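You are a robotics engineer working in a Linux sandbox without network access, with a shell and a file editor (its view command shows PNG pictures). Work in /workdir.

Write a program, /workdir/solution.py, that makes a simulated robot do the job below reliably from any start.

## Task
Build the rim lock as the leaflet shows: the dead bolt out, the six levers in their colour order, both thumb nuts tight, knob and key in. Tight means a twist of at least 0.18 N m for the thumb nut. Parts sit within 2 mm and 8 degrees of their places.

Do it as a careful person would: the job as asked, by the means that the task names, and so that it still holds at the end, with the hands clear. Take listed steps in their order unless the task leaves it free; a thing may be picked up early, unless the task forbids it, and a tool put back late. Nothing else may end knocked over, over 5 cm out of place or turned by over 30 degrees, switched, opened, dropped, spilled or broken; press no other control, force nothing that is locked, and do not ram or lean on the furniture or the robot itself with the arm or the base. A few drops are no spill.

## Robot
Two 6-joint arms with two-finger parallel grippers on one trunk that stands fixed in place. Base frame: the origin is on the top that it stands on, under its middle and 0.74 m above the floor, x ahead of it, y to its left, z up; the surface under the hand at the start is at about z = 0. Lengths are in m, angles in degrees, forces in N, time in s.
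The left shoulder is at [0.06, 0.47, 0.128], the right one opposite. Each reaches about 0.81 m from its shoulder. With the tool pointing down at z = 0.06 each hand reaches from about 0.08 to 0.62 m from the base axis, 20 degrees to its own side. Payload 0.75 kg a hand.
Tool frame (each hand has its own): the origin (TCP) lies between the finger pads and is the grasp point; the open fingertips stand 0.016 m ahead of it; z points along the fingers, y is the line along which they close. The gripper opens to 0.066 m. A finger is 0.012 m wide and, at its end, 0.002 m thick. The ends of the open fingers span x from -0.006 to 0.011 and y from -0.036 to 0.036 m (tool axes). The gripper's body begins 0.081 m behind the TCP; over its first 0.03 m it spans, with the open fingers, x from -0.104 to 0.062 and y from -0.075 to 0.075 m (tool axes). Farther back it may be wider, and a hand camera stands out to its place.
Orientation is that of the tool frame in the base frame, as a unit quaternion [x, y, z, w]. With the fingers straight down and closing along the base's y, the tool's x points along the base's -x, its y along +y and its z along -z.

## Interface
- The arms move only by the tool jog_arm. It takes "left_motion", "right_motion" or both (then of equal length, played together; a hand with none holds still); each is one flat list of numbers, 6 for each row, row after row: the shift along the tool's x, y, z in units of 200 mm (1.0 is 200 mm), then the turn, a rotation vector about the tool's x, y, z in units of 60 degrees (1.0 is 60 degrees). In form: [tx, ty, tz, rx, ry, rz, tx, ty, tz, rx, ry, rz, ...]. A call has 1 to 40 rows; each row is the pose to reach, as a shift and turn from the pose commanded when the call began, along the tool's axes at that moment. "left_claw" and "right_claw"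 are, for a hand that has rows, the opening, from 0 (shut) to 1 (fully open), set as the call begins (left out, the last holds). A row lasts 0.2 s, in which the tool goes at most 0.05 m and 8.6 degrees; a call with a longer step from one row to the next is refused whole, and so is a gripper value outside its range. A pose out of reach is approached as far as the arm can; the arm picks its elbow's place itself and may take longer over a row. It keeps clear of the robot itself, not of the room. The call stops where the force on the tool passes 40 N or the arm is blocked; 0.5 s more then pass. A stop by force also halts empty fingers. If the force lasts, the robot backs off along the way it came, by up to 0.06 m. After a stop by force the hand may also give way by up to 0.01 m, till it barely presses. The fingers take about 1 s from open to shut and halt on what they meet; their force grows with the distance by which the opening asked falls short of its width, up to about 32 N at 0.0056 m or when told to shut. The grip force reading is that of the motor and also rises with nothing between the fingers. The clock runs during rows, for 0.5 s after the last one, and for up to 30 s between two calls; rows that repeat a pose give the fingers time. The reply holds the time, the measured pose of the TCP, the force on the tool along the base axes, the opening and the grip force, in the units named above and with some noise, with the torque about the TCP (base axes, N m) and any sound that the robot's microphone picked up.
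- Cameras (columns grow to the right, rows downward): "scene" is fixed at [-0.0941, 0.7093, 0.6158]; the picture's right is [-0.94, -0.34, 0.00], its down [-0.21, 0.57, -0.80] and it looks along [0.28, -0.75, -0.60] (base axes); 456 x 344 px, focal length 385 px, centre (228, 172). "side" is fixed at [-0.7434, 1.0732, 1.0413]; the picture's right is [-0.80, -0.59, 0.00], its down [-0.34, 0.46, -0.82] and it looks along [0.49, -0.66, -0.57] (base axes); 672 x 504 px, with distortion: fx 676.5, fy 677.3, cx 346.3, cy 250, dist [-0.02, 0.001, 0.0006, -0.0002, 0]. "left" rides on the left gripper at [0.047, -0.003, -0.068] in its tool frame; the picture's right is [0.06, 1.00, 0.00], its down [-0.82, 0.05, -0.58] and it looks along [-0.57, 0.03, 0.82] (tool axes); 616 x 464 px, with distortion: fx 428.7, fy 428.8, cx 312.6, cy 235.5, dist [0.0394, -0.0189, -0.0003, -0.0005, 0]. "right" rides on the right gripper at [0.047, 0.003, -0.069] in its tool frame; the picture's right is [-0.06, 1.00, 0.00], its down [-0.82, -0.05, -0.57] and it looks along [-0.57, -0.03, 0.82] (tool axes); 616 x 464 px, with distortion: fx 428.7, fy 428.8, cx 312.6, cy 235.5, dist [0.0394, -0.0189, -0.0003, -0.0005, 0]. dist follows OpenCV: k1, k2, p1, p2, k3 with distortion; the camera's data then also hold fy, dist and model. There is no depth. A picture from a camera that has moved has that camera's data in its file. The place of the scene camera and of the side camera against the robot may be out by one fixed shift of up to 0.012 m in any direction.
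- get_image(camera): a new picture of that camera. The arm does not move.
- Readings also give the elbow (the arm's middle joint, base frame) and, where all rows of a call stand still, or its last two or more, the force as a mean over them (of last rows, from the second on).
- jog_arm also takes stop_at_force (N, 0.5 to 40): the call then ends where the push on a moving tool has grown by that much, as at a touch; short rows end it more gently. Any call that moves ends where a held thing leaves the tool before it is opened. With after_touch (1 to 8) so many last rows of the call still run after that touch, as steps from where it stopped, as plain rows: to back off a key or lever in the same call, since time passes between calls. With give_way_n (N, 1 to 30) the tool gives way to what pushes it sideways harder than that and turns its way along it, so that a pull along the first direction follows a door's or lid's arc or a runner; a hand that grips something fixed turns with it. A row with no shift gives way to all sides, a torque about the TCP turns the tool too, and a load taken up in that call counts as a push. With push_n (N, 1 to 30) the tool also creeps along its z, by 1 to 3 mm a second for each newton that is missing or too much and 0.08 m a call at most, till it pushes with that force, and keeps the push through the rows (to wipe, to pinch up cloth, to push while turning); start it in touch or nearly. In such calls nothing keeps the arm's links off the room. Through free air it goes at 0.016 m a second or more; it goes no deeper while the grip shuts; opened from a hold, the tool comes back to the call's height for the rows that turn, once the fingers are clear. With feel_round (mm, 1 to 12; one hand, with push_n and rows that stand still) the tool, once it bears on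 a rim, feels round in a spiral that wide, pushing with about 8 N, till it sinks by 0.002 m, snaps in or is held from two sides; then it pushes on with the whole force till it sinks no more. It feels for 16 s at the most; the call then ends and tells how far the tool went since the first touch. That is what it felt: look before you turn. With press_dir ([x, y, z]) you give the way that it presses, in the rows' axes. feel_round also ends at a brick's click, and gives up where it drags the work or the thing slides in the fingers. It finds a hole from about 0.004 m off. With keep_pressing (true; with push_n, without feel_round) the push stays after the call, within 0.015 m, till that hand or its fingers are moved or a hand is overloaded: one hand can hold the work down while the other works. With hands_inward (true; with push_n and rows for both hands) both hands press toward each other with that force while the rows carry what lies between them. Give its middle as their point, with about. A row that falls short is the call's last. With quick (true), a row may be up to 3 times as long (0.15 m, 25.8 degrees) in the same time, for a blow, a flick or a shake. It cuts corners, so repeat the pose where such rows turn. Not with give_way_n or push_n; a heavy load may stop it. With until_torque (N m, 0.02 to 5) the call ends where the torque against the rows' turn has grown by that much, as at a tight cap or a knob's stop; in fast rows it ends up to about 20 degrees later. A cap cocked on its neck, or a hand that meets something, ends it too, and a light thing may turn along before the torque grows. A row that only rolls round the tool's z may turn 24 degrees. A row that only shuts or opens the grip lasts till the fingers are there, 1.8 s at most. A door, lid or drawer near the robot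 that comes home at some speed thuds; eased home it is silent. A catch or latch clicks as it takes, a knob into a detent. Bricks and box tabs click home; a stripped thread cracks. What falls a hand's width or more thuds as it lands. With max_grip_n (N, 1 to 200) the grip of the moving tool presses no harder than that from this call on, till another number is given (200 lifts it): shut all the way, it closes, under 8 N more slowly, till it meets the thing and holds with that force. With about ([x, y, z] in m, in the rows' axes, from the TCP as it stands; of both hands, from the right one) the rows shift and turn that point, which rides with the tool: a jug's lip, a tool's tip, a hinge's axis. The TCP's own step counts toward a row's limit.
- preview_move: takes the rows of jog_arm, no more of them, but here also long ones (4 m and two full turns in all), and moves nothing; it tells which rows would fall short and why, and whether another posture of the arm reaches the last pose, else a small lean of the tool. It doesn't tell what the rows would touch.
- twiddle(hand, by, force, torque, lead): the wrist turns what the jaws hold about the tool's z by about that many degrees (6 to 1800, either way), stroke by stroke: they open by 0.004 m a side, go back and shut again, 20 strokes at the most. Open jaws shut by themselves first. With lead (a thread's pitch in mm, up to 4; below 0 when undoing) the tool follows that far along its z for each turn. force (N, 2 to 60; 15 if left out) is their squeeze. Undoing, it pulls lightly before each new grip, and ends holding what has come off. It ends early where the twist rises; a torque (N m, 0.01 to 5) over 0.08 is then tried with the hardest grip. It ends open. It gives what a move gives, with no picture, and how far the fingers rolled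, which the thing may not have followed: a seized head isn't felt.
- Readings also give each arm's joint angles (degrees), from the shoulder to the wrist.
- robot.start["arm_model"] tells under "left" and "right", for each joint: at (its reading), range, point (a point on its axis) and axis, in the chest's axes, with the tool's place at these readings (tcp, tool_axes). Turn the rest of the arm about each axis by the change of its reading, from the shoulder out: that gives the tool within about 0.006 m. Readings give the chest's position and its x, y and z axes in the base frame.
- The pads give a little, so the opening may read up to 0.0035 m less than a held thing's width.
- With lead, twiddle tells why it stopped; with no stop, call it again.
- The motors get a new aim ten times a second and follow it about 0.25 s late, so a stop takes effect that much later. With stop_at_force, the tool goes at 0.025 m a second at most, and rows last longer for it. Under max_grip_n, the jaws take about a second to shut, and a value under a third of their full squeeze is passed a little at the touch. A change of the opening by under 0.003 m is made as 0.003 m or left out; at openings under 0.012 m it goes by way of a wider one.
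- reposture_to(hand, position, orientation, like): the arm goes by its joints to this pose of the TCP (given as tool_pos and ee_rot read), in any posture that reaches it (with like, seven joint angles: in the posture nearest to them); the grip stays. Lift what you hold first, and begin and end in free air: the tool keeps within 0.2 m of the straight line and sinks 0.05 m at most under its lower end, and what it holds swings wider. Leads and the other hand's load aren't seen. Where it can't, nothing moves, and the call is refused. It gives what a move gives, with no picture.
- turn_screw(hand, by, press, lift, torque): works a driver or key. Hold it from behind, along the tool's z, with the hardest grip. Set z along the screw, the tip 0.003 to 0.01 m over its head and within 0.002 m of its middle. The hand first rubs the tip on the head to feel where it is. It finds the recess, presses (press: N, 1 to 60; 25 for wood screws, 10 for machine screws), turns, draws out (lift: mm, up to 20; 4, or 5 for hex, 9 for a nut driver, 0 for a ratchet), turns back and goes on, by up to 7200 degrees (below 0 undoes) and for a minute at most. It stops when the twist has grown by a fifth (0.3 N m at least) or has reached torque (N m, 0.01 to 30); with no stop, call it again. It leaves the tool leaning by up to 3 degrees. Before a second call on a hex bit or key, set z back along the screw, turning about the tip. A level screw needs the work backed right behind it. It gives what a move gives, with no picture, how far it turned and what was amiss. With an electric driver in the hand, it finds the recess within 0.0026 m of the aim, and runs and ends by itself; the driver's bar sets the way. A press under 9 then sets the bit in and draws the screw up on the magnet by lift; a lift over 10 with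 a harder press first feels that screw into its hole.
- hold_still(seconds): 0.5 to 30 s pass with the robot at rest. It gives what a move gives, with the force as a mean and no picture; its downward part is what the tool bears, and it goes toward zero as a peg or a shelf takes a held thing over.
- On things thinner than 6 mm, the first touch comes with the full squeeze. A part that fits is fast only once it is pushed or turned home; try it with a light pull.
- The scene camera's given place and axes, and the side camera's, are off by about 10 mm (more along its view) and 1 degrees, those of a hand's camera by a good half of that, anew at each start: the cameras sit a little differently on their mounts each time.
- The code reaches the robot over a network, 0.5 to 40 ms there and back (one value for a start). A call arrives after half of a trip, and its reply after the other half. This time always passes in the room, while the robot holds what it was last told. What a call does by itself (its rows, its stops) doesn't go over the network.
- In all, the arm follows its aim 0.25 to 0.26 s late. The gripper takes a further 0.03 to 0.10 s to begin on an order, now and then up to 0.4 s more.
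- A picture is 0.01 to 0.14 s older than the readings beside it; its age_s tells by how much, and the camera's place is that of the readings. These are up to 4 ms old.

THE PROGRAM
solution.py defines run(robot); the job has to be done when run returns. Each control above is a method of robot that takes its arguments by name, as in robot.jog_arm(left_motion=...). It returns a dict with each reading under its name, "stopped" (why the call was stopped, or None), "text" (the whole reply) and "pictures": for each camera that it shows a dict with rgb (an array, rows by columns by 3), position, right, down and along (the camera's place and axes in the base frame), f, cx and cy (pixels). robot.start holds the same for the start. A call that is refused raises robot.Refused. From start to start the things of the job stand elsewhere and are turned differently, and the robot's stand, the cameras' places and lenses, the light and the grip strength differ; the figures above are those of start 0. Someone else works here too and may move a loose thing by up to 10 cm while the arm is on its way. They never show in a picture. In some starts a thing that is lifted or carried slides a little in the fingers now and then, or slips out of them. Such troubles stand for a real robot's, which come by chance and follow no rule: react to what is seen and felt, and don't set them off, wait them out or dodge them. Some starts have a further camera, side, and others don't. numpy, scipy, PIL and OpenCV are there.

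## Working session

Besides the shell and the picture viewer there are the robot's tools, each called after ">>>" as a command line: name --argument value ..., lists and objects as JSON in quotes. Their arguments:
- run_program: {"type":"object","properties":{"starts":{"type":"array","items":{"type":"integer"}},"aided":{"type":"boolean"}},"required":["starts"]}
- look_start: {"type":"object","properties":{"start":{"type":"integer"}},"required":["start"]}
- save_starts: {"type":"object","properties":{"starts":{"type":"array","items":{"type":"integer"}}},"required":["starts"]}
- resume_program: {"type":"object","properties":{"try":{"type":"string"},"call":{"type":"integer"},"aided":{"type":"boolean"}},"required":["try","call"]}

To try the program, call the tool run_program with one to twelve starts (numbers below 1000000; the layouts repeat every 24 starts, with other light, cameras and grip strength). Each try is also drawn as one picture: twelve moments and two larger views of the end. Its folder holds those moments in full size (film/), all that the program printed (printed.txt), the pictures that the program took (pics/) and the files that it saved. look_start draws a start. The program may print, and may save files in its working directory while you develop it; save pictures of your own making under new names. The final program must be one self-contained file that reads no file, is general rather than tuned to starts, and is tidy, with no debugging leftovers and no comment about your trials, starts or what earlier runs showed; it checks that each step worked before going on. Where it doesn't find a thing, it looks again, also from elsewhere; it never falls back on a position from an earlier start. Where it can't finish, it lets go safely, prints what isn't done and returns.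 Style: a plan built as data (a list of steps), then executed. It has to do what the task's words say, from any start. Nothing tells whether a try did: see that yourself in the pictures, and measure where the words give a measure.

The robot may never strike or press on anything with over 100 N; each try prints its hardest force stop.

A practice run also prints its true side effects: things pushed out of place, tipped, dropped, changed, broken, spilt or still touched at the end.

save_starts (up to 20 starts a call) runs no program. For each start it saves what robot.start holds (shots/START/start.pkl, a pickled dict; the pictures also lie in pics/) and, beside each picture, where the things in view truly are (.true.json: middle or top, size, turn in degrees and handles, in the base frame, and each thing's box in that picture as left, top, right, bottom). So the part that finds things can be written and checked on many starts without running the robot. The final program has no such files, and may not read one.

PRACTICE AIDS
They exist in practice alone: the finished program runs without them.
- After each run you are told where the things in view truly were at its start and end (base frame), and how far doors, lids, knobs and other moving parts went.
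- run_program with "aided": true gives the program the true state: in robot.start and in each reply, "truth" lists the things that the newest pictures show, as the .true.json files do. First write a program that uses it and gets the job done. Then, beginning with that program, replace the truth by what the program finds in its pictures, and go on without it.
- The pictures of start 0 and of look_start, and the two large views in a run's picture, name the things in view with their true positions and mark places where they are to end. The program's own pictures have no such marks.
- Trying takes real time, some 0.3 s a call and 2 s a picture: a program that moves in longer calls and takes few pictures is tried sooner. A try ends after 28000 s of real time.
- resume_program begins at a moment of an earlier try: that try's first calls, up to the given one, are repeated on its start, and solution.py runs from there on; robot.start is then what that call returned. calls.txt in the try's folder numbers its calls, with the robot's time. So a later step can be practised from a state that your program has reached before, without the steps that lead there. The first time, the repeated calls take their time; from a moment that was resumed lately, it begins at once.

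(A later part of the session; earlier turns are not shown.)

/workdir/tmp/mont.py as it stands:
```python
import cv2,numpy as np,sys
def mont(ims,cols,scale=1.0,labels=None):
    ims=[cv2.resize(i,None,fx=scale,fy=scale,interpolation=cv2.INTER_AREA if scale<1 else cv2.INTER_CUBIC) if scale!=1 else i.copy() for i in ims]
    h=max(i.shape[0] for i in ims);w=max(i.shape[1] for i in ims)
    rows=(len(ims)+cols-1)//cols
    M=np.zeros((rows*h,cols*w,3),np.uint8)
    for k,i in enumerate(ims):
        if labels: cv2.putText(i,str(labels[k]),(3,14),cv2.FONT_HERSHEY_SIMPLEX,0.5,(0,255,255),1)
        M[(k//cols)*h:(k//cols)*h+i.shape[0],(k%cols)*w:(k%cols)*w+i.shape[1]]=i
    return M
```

View /workdir/tmp/a.png

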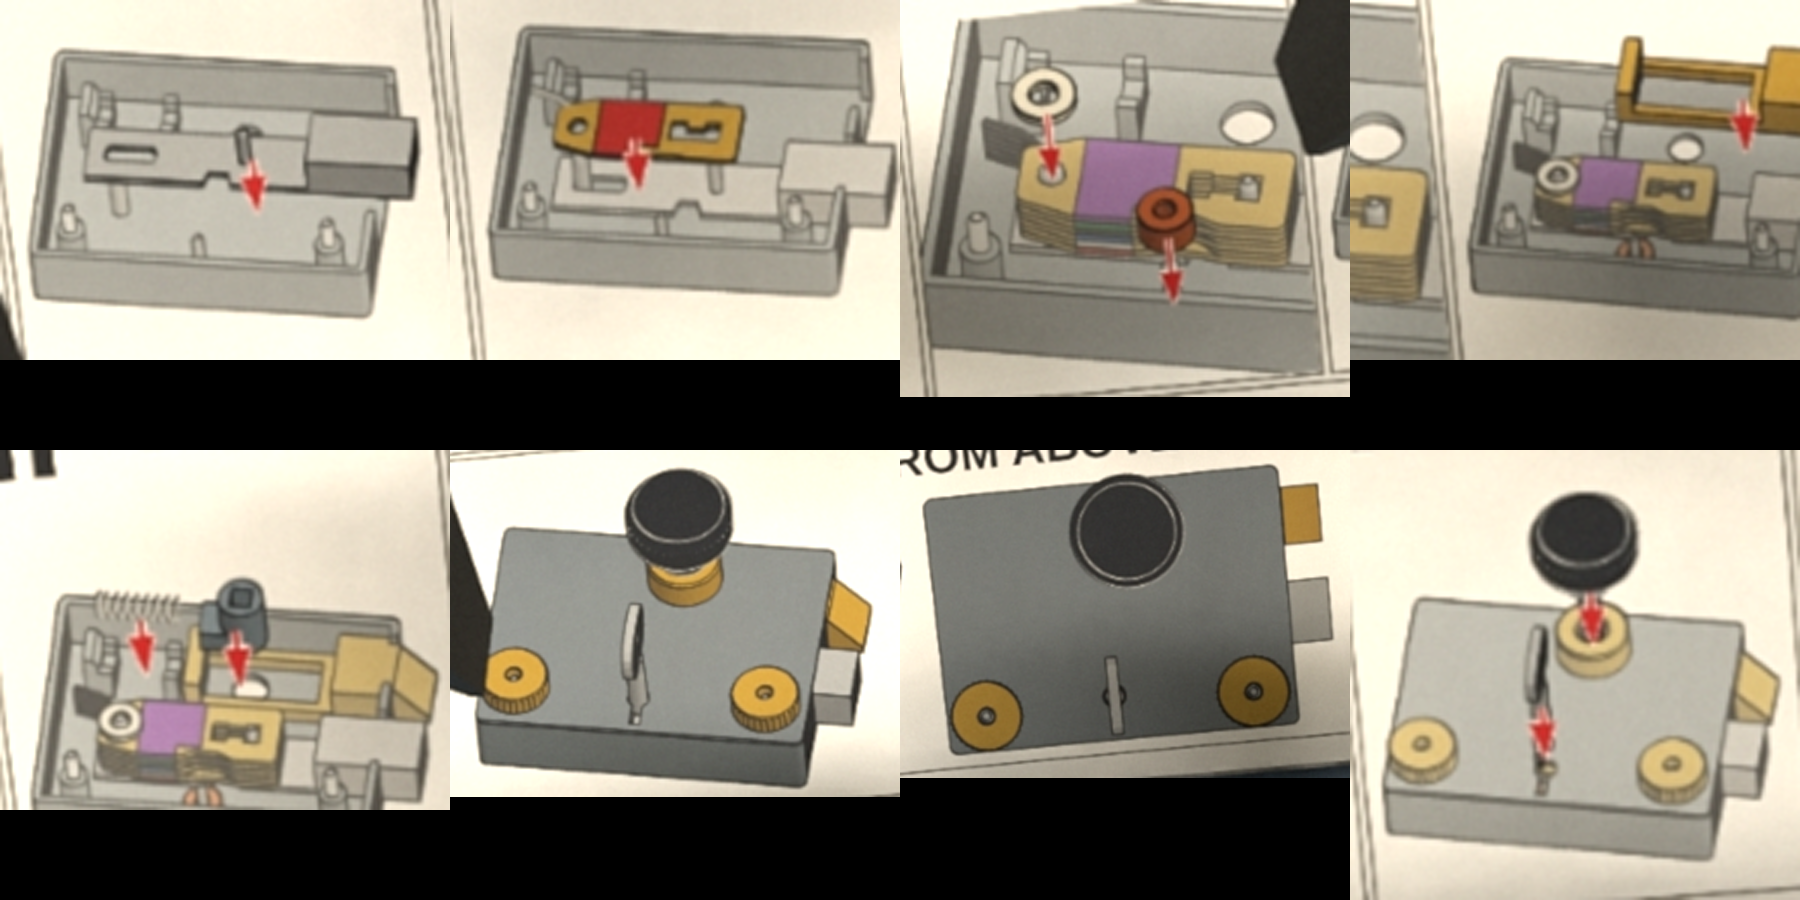

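```bash
cd /workdir; cat > dev/kin.py <<'E'
import numpy as np, cv2, pickle, json
from scipy.spatial.transform import Rotation as Rot
np.set_printoptions(precision=4,suppress=True,linewidth=200)
def Rx(a):
    c,s=np.cos(np.radians(a)),np.sin(np.radians(a)); return np.array([[1,0,0],[0,c,-s],[0,s,c]])
def Ry(a):
    c,s=np.cos(np.radians(a)),np.sin(np.radians(a)); return np.array([[c,0,s],[0,1,0],[-s,0,c]])
def Rz(a):
    c,s=np.cos(np.radians(a)),np.sin(np.radians(a)); return np.array([[c,-s,0],[s,c,0],[0,0,1]])
def T(R=None,p=(0,0,0)):
    M=np.eye(4); M[:3,3]=p
    if R is not None: M[:3,:3]=R
    return M
def inv(M): return T(M[:3,:3].T,-M[:3,:3].T@M[:3,3])
def tf(M,P): return np.asarray(P)@M[:3,:3].T+M[:3,3]
DOWN=np.diag([-1.,1,-1])
SH={'left':np.array([0.06,0.47,0.128]),'right':np.array([0.06,-0.47,0.128])}
SG={'left':np.array([-1,1,1,-1,1,-1.]),'right':np.ones(6)}
LO=np.array([-175,-104,2,-175,-105,-175.]);HI=np.array([175,70,178,175,126,175.])
def fk(h,q):
    a=np.asarray(q)*SG[h]
    R=Rz(a[0])@Ry(a[1]); p=SH[h]+R@[0.0595,0,0.3]
    R=R@Ry(a[2]); p=p+R[:,2]*0.3
    R=R@Rz(a[3])@Ry(a[4])@Rz(a[5])
    return T(R,p+R[:,2]*0.1997)
def ik(h,M):
    w=M[:3,3]-M[:3,2]*0.1997-SH[h]
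    q1=np.degrees(np.arctan2(w[1],w[0])); r=np.hypot(w[0],w[1]); d=np.hypot(r,w[2])
    l1=np.hypot(0.0595,0.3); off=np.degrees(np.arctan2(0.0595,0.3))
    c=(d*d-l1*l1-0.09)/(2*l1*0.3)
    if abs(c)>1: return None
    e=np.degrees(np.arccos(c))
    q2=np.degrees(np.arctan2(r,w[2])-np.arctan2(0.3*np.sin(np.radians(e)),l1+0.3*c))-off
    q3=e+off
    W=(Rz(q1)@Ry(q2+q3)).T@M[:3,:3]
    q5=np.degrees(np.arccos(np.clip(W[2,2],-1,1)))
    q4=np.degrees(np.arctan2(W[1,2],W[0,2])); q6=np.degrees(np.arctan2(W[2,1],-W[2,0]))
    return np.array([q1,q2,q3,q4,q5,q6])*SG[h]
def margin(q): return -99 if q is None else min((q-LO).min(),(HI-q).min())
def camT(p):
    R=np.c_[p['right'],p['down'],p['along']]; u,_,v=np.linalg.svd(R)
    return T(u@v,p['position'])
def toolT(r,h): return T(Rot.from_quat(r[h+'_ee_rot']).as_matrix(),r[h+'_tool_pos'])
def joints(r,h): return np.array(r[h+'_joint angles'])[[0,1,3,4,5,6]]
E
cat > dev/explore.py <<'E'
HANDPTS=np.array([[x,y,z] for x in(-.006,.011) for y in(-.036,.036) for z in(.016,)]+[[x,y,z] for x in(-.104,.062) for y in(-.075,.075) for z in(-.081,-.111)]+[[.08,y,-.06] for y in(-.025,.025)])
LOG=[]
class Arm:
    def __init__(s,robot,h,st):
        s.r=robot;s.h=h;s.st=st
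        s.C=s.M.copy()
        s.X=inv(s.M)@camT(robot.start['pictures'][h]) if h in robot.start['pictures'] else None
    @property
    def M(s): return toolT(s.st['last'],s.h)
    def rows(s,poses,claw=None,**kw):
        rows=[]
        for P in poses:
            D=inv(s.C)@P
            rows+=list(D[:3,3]/0.2)+list(Rot.from_matrix(D[:3,:3]).as_rotvec(degrees=True)/60)
        a={s.h+'_motion':[float(x) for x in rows]}
        if claw is not None: a[s.h+'_claw']=claw
        r=s.r.jog_arm(**a,**kw); s.st['last']=r
        s.C=poses[-1].copy()
        e=Rot.from_matrix(s.M[:3,:3]@s.C[:3,:3].T).as_rotvec(degrees=True)
        dq=joints(r,s.h)-ik(s.h,s.C)
        print(s.h[0],r['time_s'],s.C[:3,3].round(3),'err',((s.M-s.C)[:3,3]*1000).round(1),'dq',dq.round(2),'F',r[s.h+'_contact_force'],r['stopped'] or '')
        LOG.append((s.h,[p.copy() for p in poses],{k:v for k,v in r.items() if k!='pictures'}))
        if np.linalg.norm((s.M-s.C)[:3,3])>0.02: print(r['text'][-600:]); s.C=s.M.copy()
        return r
    def go(s,G,claw=None,hold=1,joint=True,zmin=0.09,**kw):
        qa,qb=ik(s.h,s.C),ik(s.h,G)
        for n in range(1,200):
            if joint: P=[fk(s.h,qa+(qb-qa)*i/n) for i in range(n+1)]
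            else:
                w=Rot.from_matrix(s.C[:3,:3].T@G[:3,:3]).as_rotvec()
                P=[T(s.C[:3,:3]@Rot.from_rotvec(w*i/n).as_matrix(),s.C[:3,3]+(G-s.C)[:3,3]*i/n) for i in range(n+1)]
            if joint:
                for p in P[1:-1]: p[2,3]+=max(0,zmin-tf(p,HANDPTS)[:,2].min())
            if all(np.linalg.norm((a-b)[:3,3])<0.04 and Rot.from_matrix(a[:3,:3].T@b[:3,:3]).magnitude()<np.radians(7.5) for a,b in zip(P,P[1:])): break
        P=P[1:]+[G]*hold
        while P:
            r=s.rows(P[:20],claw,**kw); P=P[20:]
        return r
    def pic(s,tag=''):
        r=s.r.get_image(camera=s.h); p=r['pictures'][s.h]
        PICS.append(dict(p,tag=tag,hand=s.h,read={k:v for k,v in s.st['last'].items() if k!='pictures'},truth=r.get('truth')))
        return p
    def viewpose(s,tgt,az,el,d,zmin=0.07):
        u=np.array([np.cos(np.radians(az))*np.cos(np.radians(el)),np.sin(np.radians(az))*np.cos(np.radians(el)),np.sin(np.radians(el))])
        R0=Rz(az)@Ry(90-el)@DOWN
        best=None;q0=ik(s.h,s.C)
        for roll in range(0,360,10):
            R=R0@Rz(roll)@Rx(-8)
            G=T(R,np.array(tgt)+u*d)@inv(s.X); q=ik(s.h,G)
            if margin(q)<6 or q[4]<20 or q[2]<28 or abs(q[3])>80: continue
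            P=tf(G,HANDPTS)
            if P[:,2].min()<zmin or np.hypot(P[:,0],P[:,1]).min()<0.075 or np.hypot(*G[:2,3])<0.07: continue
            if (P[:,0]-0.6*P[:,2]).max()>0.34: continue
            c=np.abs(q-q0).sum()*0.1+G[2,2]*100
            if best is None or c<best[0]: best=(c,G)
        return None if best is None else best[1]
    def view(s,tgt,az,el,d,tag='',zmin=0.07):
        G=s.viewpose(tgt,az,el,d,zmin)
        if G is None: print('no view',tag,az,el); return
        s.go(G); s.pic(f'{tag}_{az}_{el}_{d}')
PICS=[]
def save():
    pickle.dump(PICS,open('pics.pkl','wb')); pickle.dump(LOG,open('log.pkl','wb'))
E
cat dev/kin.py dev/explore.py > solution.py; cat >> solution.py <<'E'
def run(robot):
  try:
    st={'last':robot.start}
    R=Arm(robot,'right',st);L=Arm(robot,'left',st)
    print(R.X,L.X)
    L.go(T(DOWN,[0.25,0.40,0.25]))
    c=(0.171,0.01,0.02)
    R.view(c,0,90,0.26,'case');R.view(c,0,90,0.17,'case')
    for az in(-135,-90,-45,0,45,90): R.view(c,az,55,0.175,'case',0.075)
    b=(0.10,-0.25,0.02)
    R.view(b,0,90,0.3,'board')
    for nm,p in(('dead',(0.041,-0.192,0.03)),('latch',(0.097,-0.197,0.03)),('small',(0.09,-0.3,0.02))):
        R.view(p,0,90,0.16,nm)
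        for az in(-90,0,90,180): R.view(p,az,50,0.18,nm)
    for nm,p in(('key',(0.157,-0.21,0.04)),('foll',(0.132,-0.358,0.012)),('bush',(0.262,-0.268,0.017)),('knob',(0.25,-0.1,0.03))):
        for az in(-90,0,90,180): R.view(p,az,45,0.17,nm,0.085 if nm in('key','knob') else 0.05)
    R.go(T(DOWN,[0.25,-0.36,0.25]))
    for az in(45,90,135): L.view(c,az,55,0.175,'case',0.075)
    L.view((0.09,0.24,0.02),0,90,0.28,'levers')
    for nm,p in(('red',(0.099,0.195,0.02)),('cover',(0.276,0.269,0.03))):
        L.view(p,0,90,0.15 if nm=='red' else 0.2,nm,0.04)
        for az in(-90,0,90,180): L.view(p,az,45,0.14 if nm=='red' else 0.18,nm,0.045)
    L.view((0.156,0.206,0.02),0,90,0.15,'blue',0.04)
    L.view((0.081,0.291,0.02),0,90,0.15,'black',0.04)
  finally: save()
E
```

```text
(no output)
```

>>> run_program --starts '[0]' --aided true

```text
start 0: the program ran to its end; ended at 353 s after 141 calls; force stops 0; side effects: none; picture: runs/004_start0/film.png
truly, at the start (base frame, m): dead bolt middle [0.041, -0.192, 0.031], turned -94.0 degrees; red-marked lever middle [0.099, 0.195, 0.021], turned -79.0 degrees; white-marked lever middle [0.024, 0.28, 0.021], turned -79.0 degrees; blue-marked lever middle [0.156, 0.206, 0.021], turned -79.0 degrees; black-marked lever middle [0.081, 0.291, 0.021], turned -79.0 degrees; green-marked lever middle [0.042, 0.184, 0.021], turned -79.0 degrees; purple-marked lever middle [0.137, 0.302, 0.021], turned -79.0 degrees; key bush middle [0.262, -0.268, 0.017], turned 88.0 degrees; latch bolt middle [0.097, -0.197, 0.029], turned -94.0 degrees; knob follower middle [0.132, -0.358, 0.012], turned 155.0 degrees; latch spring middle [0.035, -0.298, 0.016], turned 176.0 degrees; rim lock cover middle [0.276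, 0.269, 0.03], turned -86.0 degrees; door knob middle [0.263, -0.068, 0.034], turned -87.0 degrees; pipe key middle [0.157, -0.23, 0.042], turned -94.0 degrees; thumb nut middle [0.239, -0.138, 0.007], turned 15.0 degrees; thumb nut middle [0.194, -0.426, 0.007], turned -40.0 degrees
truly, at the end (base frame, m): dead bolt middle [0.041, -0.192, 0.031], turned -94.0 degrees; red-marked lever middle [0.099, 0.195, 0.021], turned -79.0 degrees; white-marked lever middle [0.024, 0.28, 0.021], turned -79.0 degrees; blue-marked lever middle [0.156, 0.206, 0.021], turned -79.0 degrees; black-marked lever middle [0.081, 0.291, 0.021], turned -79.0 degrees; green-marked lever middle [0.042, 0.184, 0.021], turned -79.0 degrees; purple-marked lever middle [0.137, 0.302, 0.021], turned -79.0 degrees; key bush middle [0.262, -0.268, 0.017], turned 88.0 degrees; latch bolt middle [0.097, -0.197, 0.029], turned -94.0 degrees; knob follower middle [0.132, -0.358, 0.012], turned 155.0 degrees; latch spring middle [0.035, -0.298, 0.016], turned 176.0 degrees; rim lock cover middle [0.276, 0.269, 0.03], turned -86.0 degrees; door knob middle [0.263, -0.068, 0.034], turned -87.0 degrees; pipe key middle [0.157, -0.23, 0.042], turned -94.0 degrees; thumb nut middle [0.239, -0.138, 0.007], turned 15.0 degrees; thumb nut middle [0.194, -0.426, 0.007], turned -40.0 degrees
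.06 -0.24  0.88 -1.43 -0.37  0.57] F [0.4, 3.2, -0.5] 
l 267.8 [0.08  0.218 0.108] err [ 3.   4.4 -2.9] dq [ 0.1  -0.2   0.83 -1.2  -0.02  0.3 ] F [0.4, 2.4, -1.6] 
l 272.3 [0.078 0.215 0.107] err [ 4.6  2.8 -2.3] dq [-0.26  0.01  0.55 -1.09 -0.05  0.35] F [0.2, 2.4, -1.4] 
l 276.9 [0.075 0.211 0.109] err [ 3.2  3.5 -2.8] dq [ 0.08 -0.15  0.76 -1.03 -0.18  0.39] F [1.3, 2.5, -0.1] 
l 281.4 [0.073 0.206 0.11 ] err [ 4.1  2.8 -2.2] dq [ 0.03  0.11  0.54 -1.1   0.13  0.36] F [-0.1, 1.9, -0.5] 
l 285.9 [0.07  0.201 0.11 ] err [ 3.5  3.2 -2.3] dq [ 0.07 -0.04  0.76 -1.08  0.04  0.39] F [0.5, 1.7, -0.1] 
l 290.5 [0.067 0.195 0.068] err [ 4.  -0.3  3.1] dq [-0.15 -0.21 -0.13 -1.08  0.75  0.47] F [0.3, -0.7, 1.7] 
l 295.9 [0.089 0.2   0.108] err [ 0.8  2.8 -5.4] dq [ 0.73  0.87  0.43 -1.32  0.22  0.78] F [-0.1, -0.5, -1.5] 
l 300.4 [0.11  0.205 0.108] err [ 0.8  0.8 -2.9] dq [ 0.5   0.72  0.02 -0.94  0.17  0.71] F [-0.3, -0.8, -0.5] 
l 304.9 [0.131 0.211 0.108] err [ 0.5 -1.  -1.4] dq [ 0.67  0.59 -0.18 -1.2   0.05  0.54] F [-0.3, -1.4, -0.4] 
l 309.5 [0.151 0.218 0.108] err [ 1.5 -0.2 -2.3] dq [ 0.45  0.38  0.13 -1.01 -0.43  0.65] F [-0.5, -2.4, 0.7] 
l 314.0 [0.171 0.225 0.108] err [ 1.6 -0.3 -1.1] dq [ 0.22  0.19 -0.03 -0.64 -0.35  0.41] F [-0.1, -2.5, 1.0] 
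l 318.6 [0.191 0.232 0.109] err [ 2.  -0.5 -0.8] dq [ 0.29  0.42 -0.27 -0.82 -0.1   0.47] F [0.5, -2.3, -0.1] 
l 323.1 [0.212 0.242 0.112] err [-1.6  0.4 -1.6] dq [ 0.77  0.08  0.13 -0.81 -0.02  0.36] F [0.7, -2.0, -0.8] 
l 327.6 [0.233 0.252 0.123] err [-0.9 -0.7 -0.6] dq [ 0.64 -0.02  0.05 -0.6  -0.2   0.14] F [1.1, -1.5, 0.5] 
l 332.3 [0.254 0.265 0.134] err [ 0.2 -0.6  0.2] dq [ 0.11  0.08 -0.13 -0.09 -0.08 -0.18] F [2.4, -2.3, 0.0] 
l 336.8 [0.274 0.28  0.146] err [-0.6 -0.3 -0. ] dq [ 0.11  0.08  0.01 -0.05  0.11 -0.28] F [1.4, -2.2, -0.5] 
l 339.0 [0.278 0.209 0.106] err [0.4 3.3 0.6] dq [-0.21 -0.78  0.92 -0.28 -0.68 -0.15] F [-1.8, 2.3, 0.9] 
no view cover 0 45
l 343.6 [0.28  0.313 0.115] err [ 0.3 -1.7  0.5] dq [ 0.5   0.1  -0.23 -0.31  0.07  0.7 ] F [2.8, -1.8, 0.1] 
l 345.2 [0.278 0.329 0.106] err [-1.4 -1.6  0.3] dq [ 0.42 -0.2   0.16 -0.08 -0.07  0.23] F [2.9, -2.0, 0.7] 
l 348.4 [0.216 0.267 0.106] err [4.4 0.5 3.9] dq [-0.55 -0.27 -0.45 -0.6   0.33 -0.15] F [0.7, 0.2, 1.8] 
l 350.9 [0.165 0.213 0.086] err [-0.3 -1.2  2.2] dq [ 0.79 -0.64 -0.22 -0.94 -0.36  1.01] F [-0.1, -0.9, 1.9] 
l 352.6 [0.09  0.298 0.086] err [ 1.6 -2.5  0.1] dq [ 1.09  0.35 -0.51 -0.76 -0.8   1.07] F [1.0, -2.5, 0.5]
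```

```bash
cd /workdir; ls runs/004_start0; head -12 runs/004_start0/printed.txt; grep "no view" runs/004_start0/printed.txt | tr '\n' ';'; python3 -c "
import sys,glob,pickle; sys.path.insert(0,'tmp')
from mont import *
P=pickle.load(open('runs/004_start0/pics.pkl','rb'))
print([(i,p['tag']) for i,p in enumerate(P)])
C=[p for p in P if p['tag'].startswith('case')][:9]
cv2.imwrite('tmp/a.png',mont([p['rgb'][:,:,::-1] for p in C],3,1,[p['tag'] for p in C]))
"
```

```text
calls.txt
film
film.png
log.pkl
pics
pics.pkl
printed.txt
solution.py
[[-0.0589 -0.8173 -0.5732  0.0464]
 [ 0.9983 -0.0476 -0.0347  0.0026]
 [ 0.0011 -0.5742  0.8187 -0.0679]
 [ 0.      0.      0.      1.    ]] [[ 0.0608 -0.8168 -0.5737  0.048 ]
 [ 0.9982  0.0505  0.0339 -0.0026]
 [ 0.0012 -0.5747  0.8184 -0.0695]
 [ 0.      0.      0.      1.    ]]
l 1.8 [0.25 0.4  0.25] err [ 2.6 -2.7  2. ] dq [ 0.28  0.29 -0.6   0.2  -0.18  0.48] F [2.9, -2.1, 1.0] 
r 3.3 [0.181 0.012 0.198] err [ 2.3 -2.6  1. ] dq [-0.15 -0.31  0.27 -0.51  0.26 -0.06] F [-3.7, -7.3, -3.1] 
r 4.7 [0.181 0.014 0.108] err [0.8 0.2 7.4] dq [ 0.03 -0.55 -0.58 -0.14  0.49  0.62] F [1.2, 0.7, 1.4] 
no view case -135 55
r 7.3 [ 0.174 -0.035  0.102] err [ 1.6 -0.1 -4.7] dq [-0.21  0.57 -0.01 -0.05 -0.15  0.22] F [1.8, 5.9, 0.8] 
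no view case -135 55;no view dead 90 50;no view bush 0 45;no view knob -90 45;no view knob 0 45;no view knob 90 45;no view knob 180 45;no view case 135 55;no view red -90 45;no view cover 0 45;[(0, 'case_0_90_0.26'), (1, 'case_0_90_0.17'), (2, 'case_-90_55_0.175'), (3, 'case_-45_55_0.175'), (4, 'case_0_55_0.175'), (5, 'case_45_55_0.175'), (6, 'case_90_55_0.175'), (7, 'board_0_90_0.3'), (8, 'dead_0_90_0.16'), (9, 'dead_-90_50_0.18'), (10, 'dead_0_50_0.18'), (11, 'dead_180_50_0.18'), (12, 'latch_0_90_0.16'), (13, 'latch_-90_50_0.18'), (14, 'latch_0_50_0.18'), (15, 'latch_90_50_0.18'), (16, 'latch_180_50_0.18'), (17, 'small_0_90_0.16'), (18, 'small_-90_50_0.18'), (19, 'small_0_50_0.18'), (20, 'small_90_50_0.18'), (21, 'small_180_50_0.18'), (22, 'key_-90_45_0.17'), (23, 'key_0_45_0.17'), (24, 'key_90_45_0.17'), (25, 'key_180_45_0.17'), (26, 'foll_-90_45_0.17'), (27, 'foll_0_45_0.17'), (28, 'foll_90_45_0.17'), (29, 'foll_180_45_0.17'), (30, 'bush_-90_45_0.17'), (31, 'bush_90_45_0.17'), (32, 'bush_180_45_0.17'), (33, 'case_45_55_0.175'), (34, 'case_90_55_0.175'), (35, 'levers_0_90_0.28'), (36, 'red_0_90_0.15'), (37, 'red_0_45_0.14'), (38, 'red_90_45_0.14'), (39, 'red_180_45_0.14'), (40, 'cover_0_90_0.2'), (41, 'cover_-90_45_0.18'), (42, 'cover_90_45_0.18'), (43, 'cover_180_45_0.18'), (44, 'blue_0_90_0.15'), (45, 'black_0_90_0.15')]
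```

View /workdir/tmp/a.png

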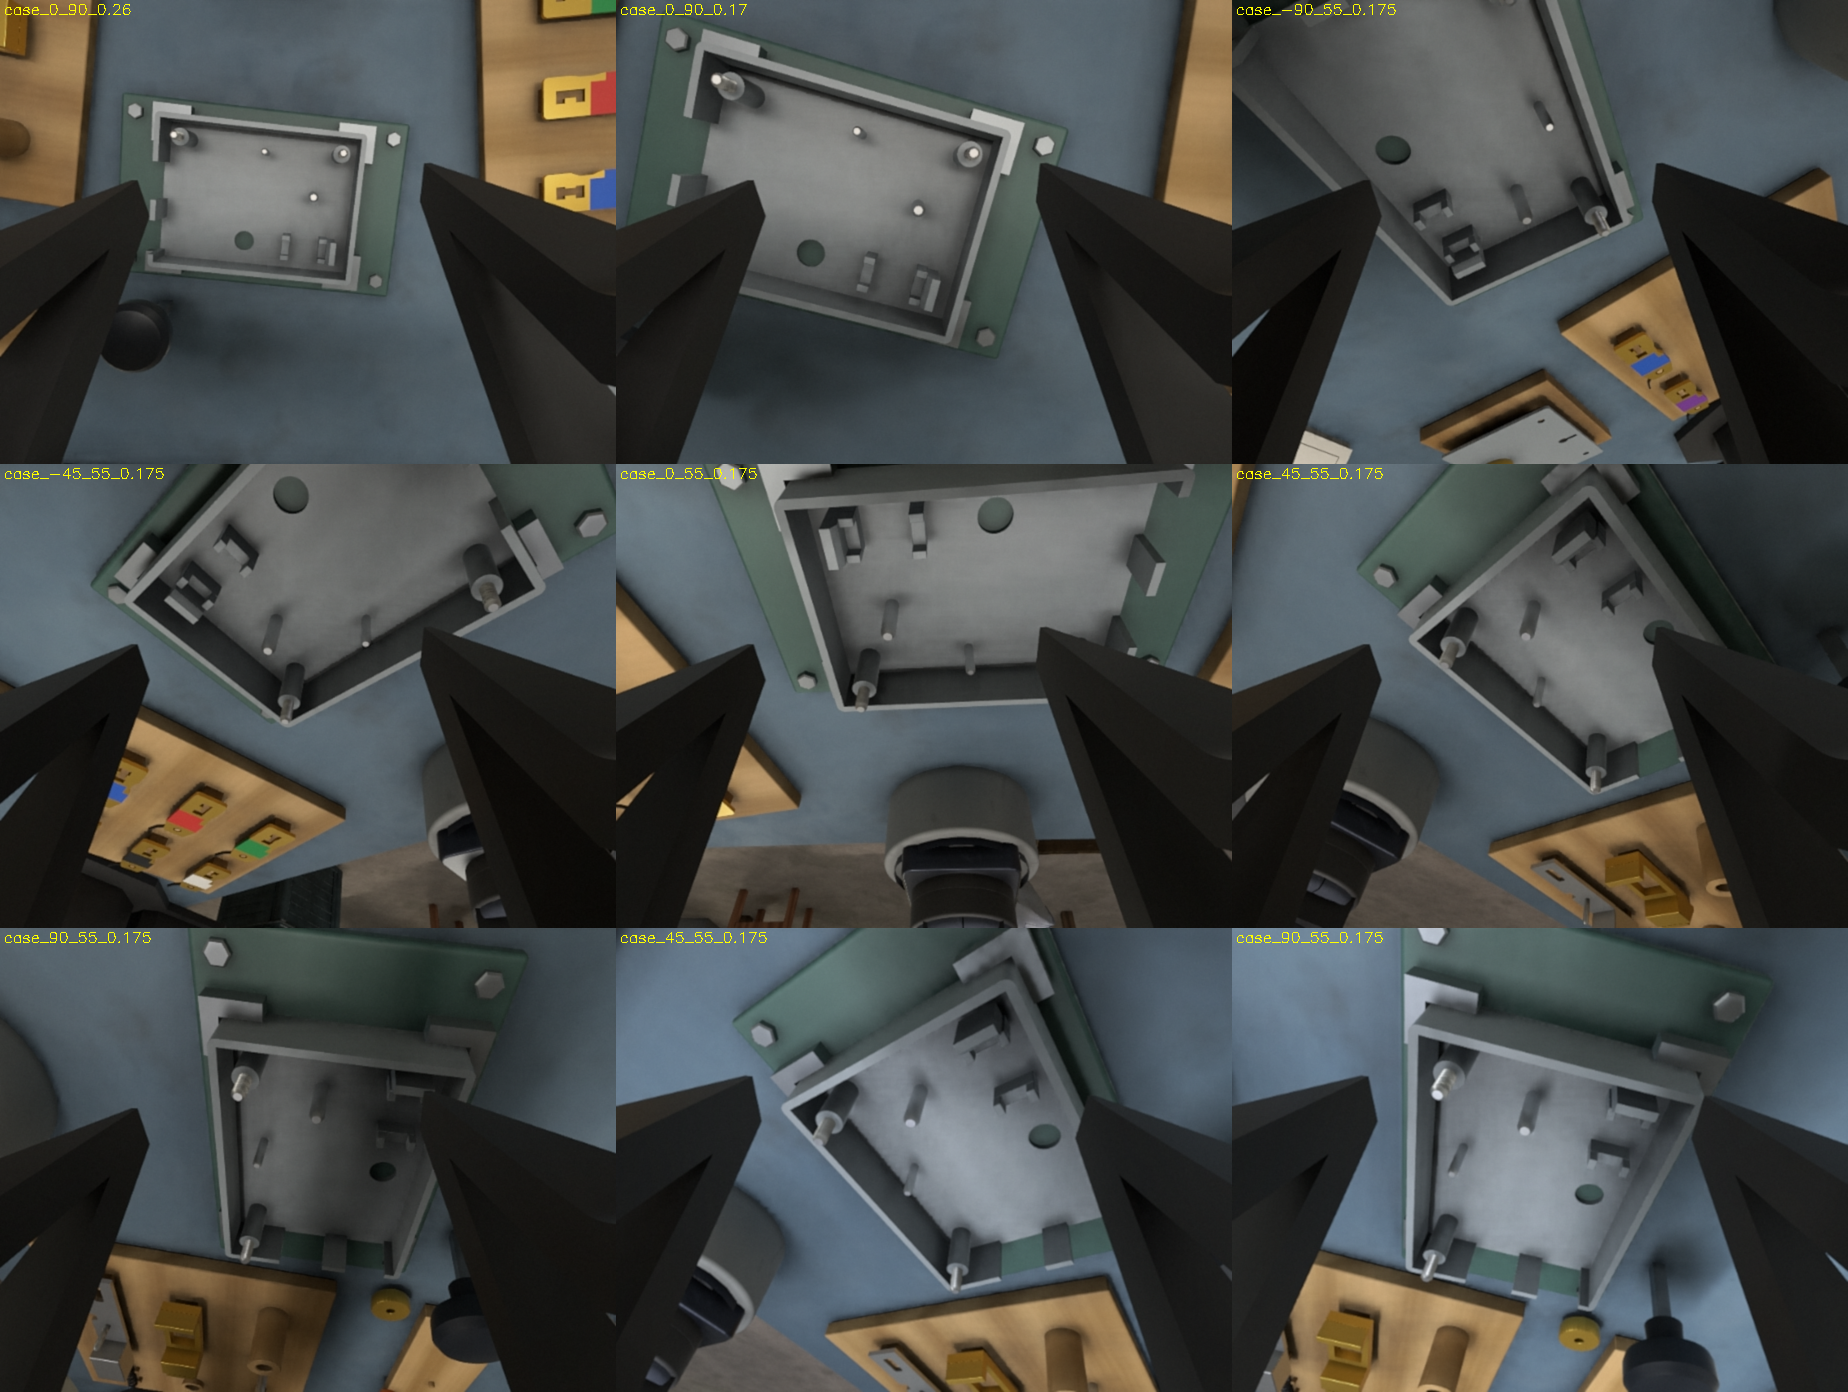

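```bash
cd /workdir; python3 -c "
import sys,glob,pickle; sys.path.insert(0,'tmp')
from mont import *
P=pickle.load(open('runs/004_start0/pics.pkl','rb'))
def m(ix,n):
    cv2.imwrite(n,mont([P[i]['rgb'][:330,:,::-1] for i in ix],3,1,[str(i)+' '+P[i]['tag'] for i in ix]))
m([7,8,9,10,12,13,14,15,16,17,19,20],'tmp/a.png')
m([22,23,24,26,27,28,30,35,36,37,39,40],'tmp/b.png')
"
```

```text
(no output)
```

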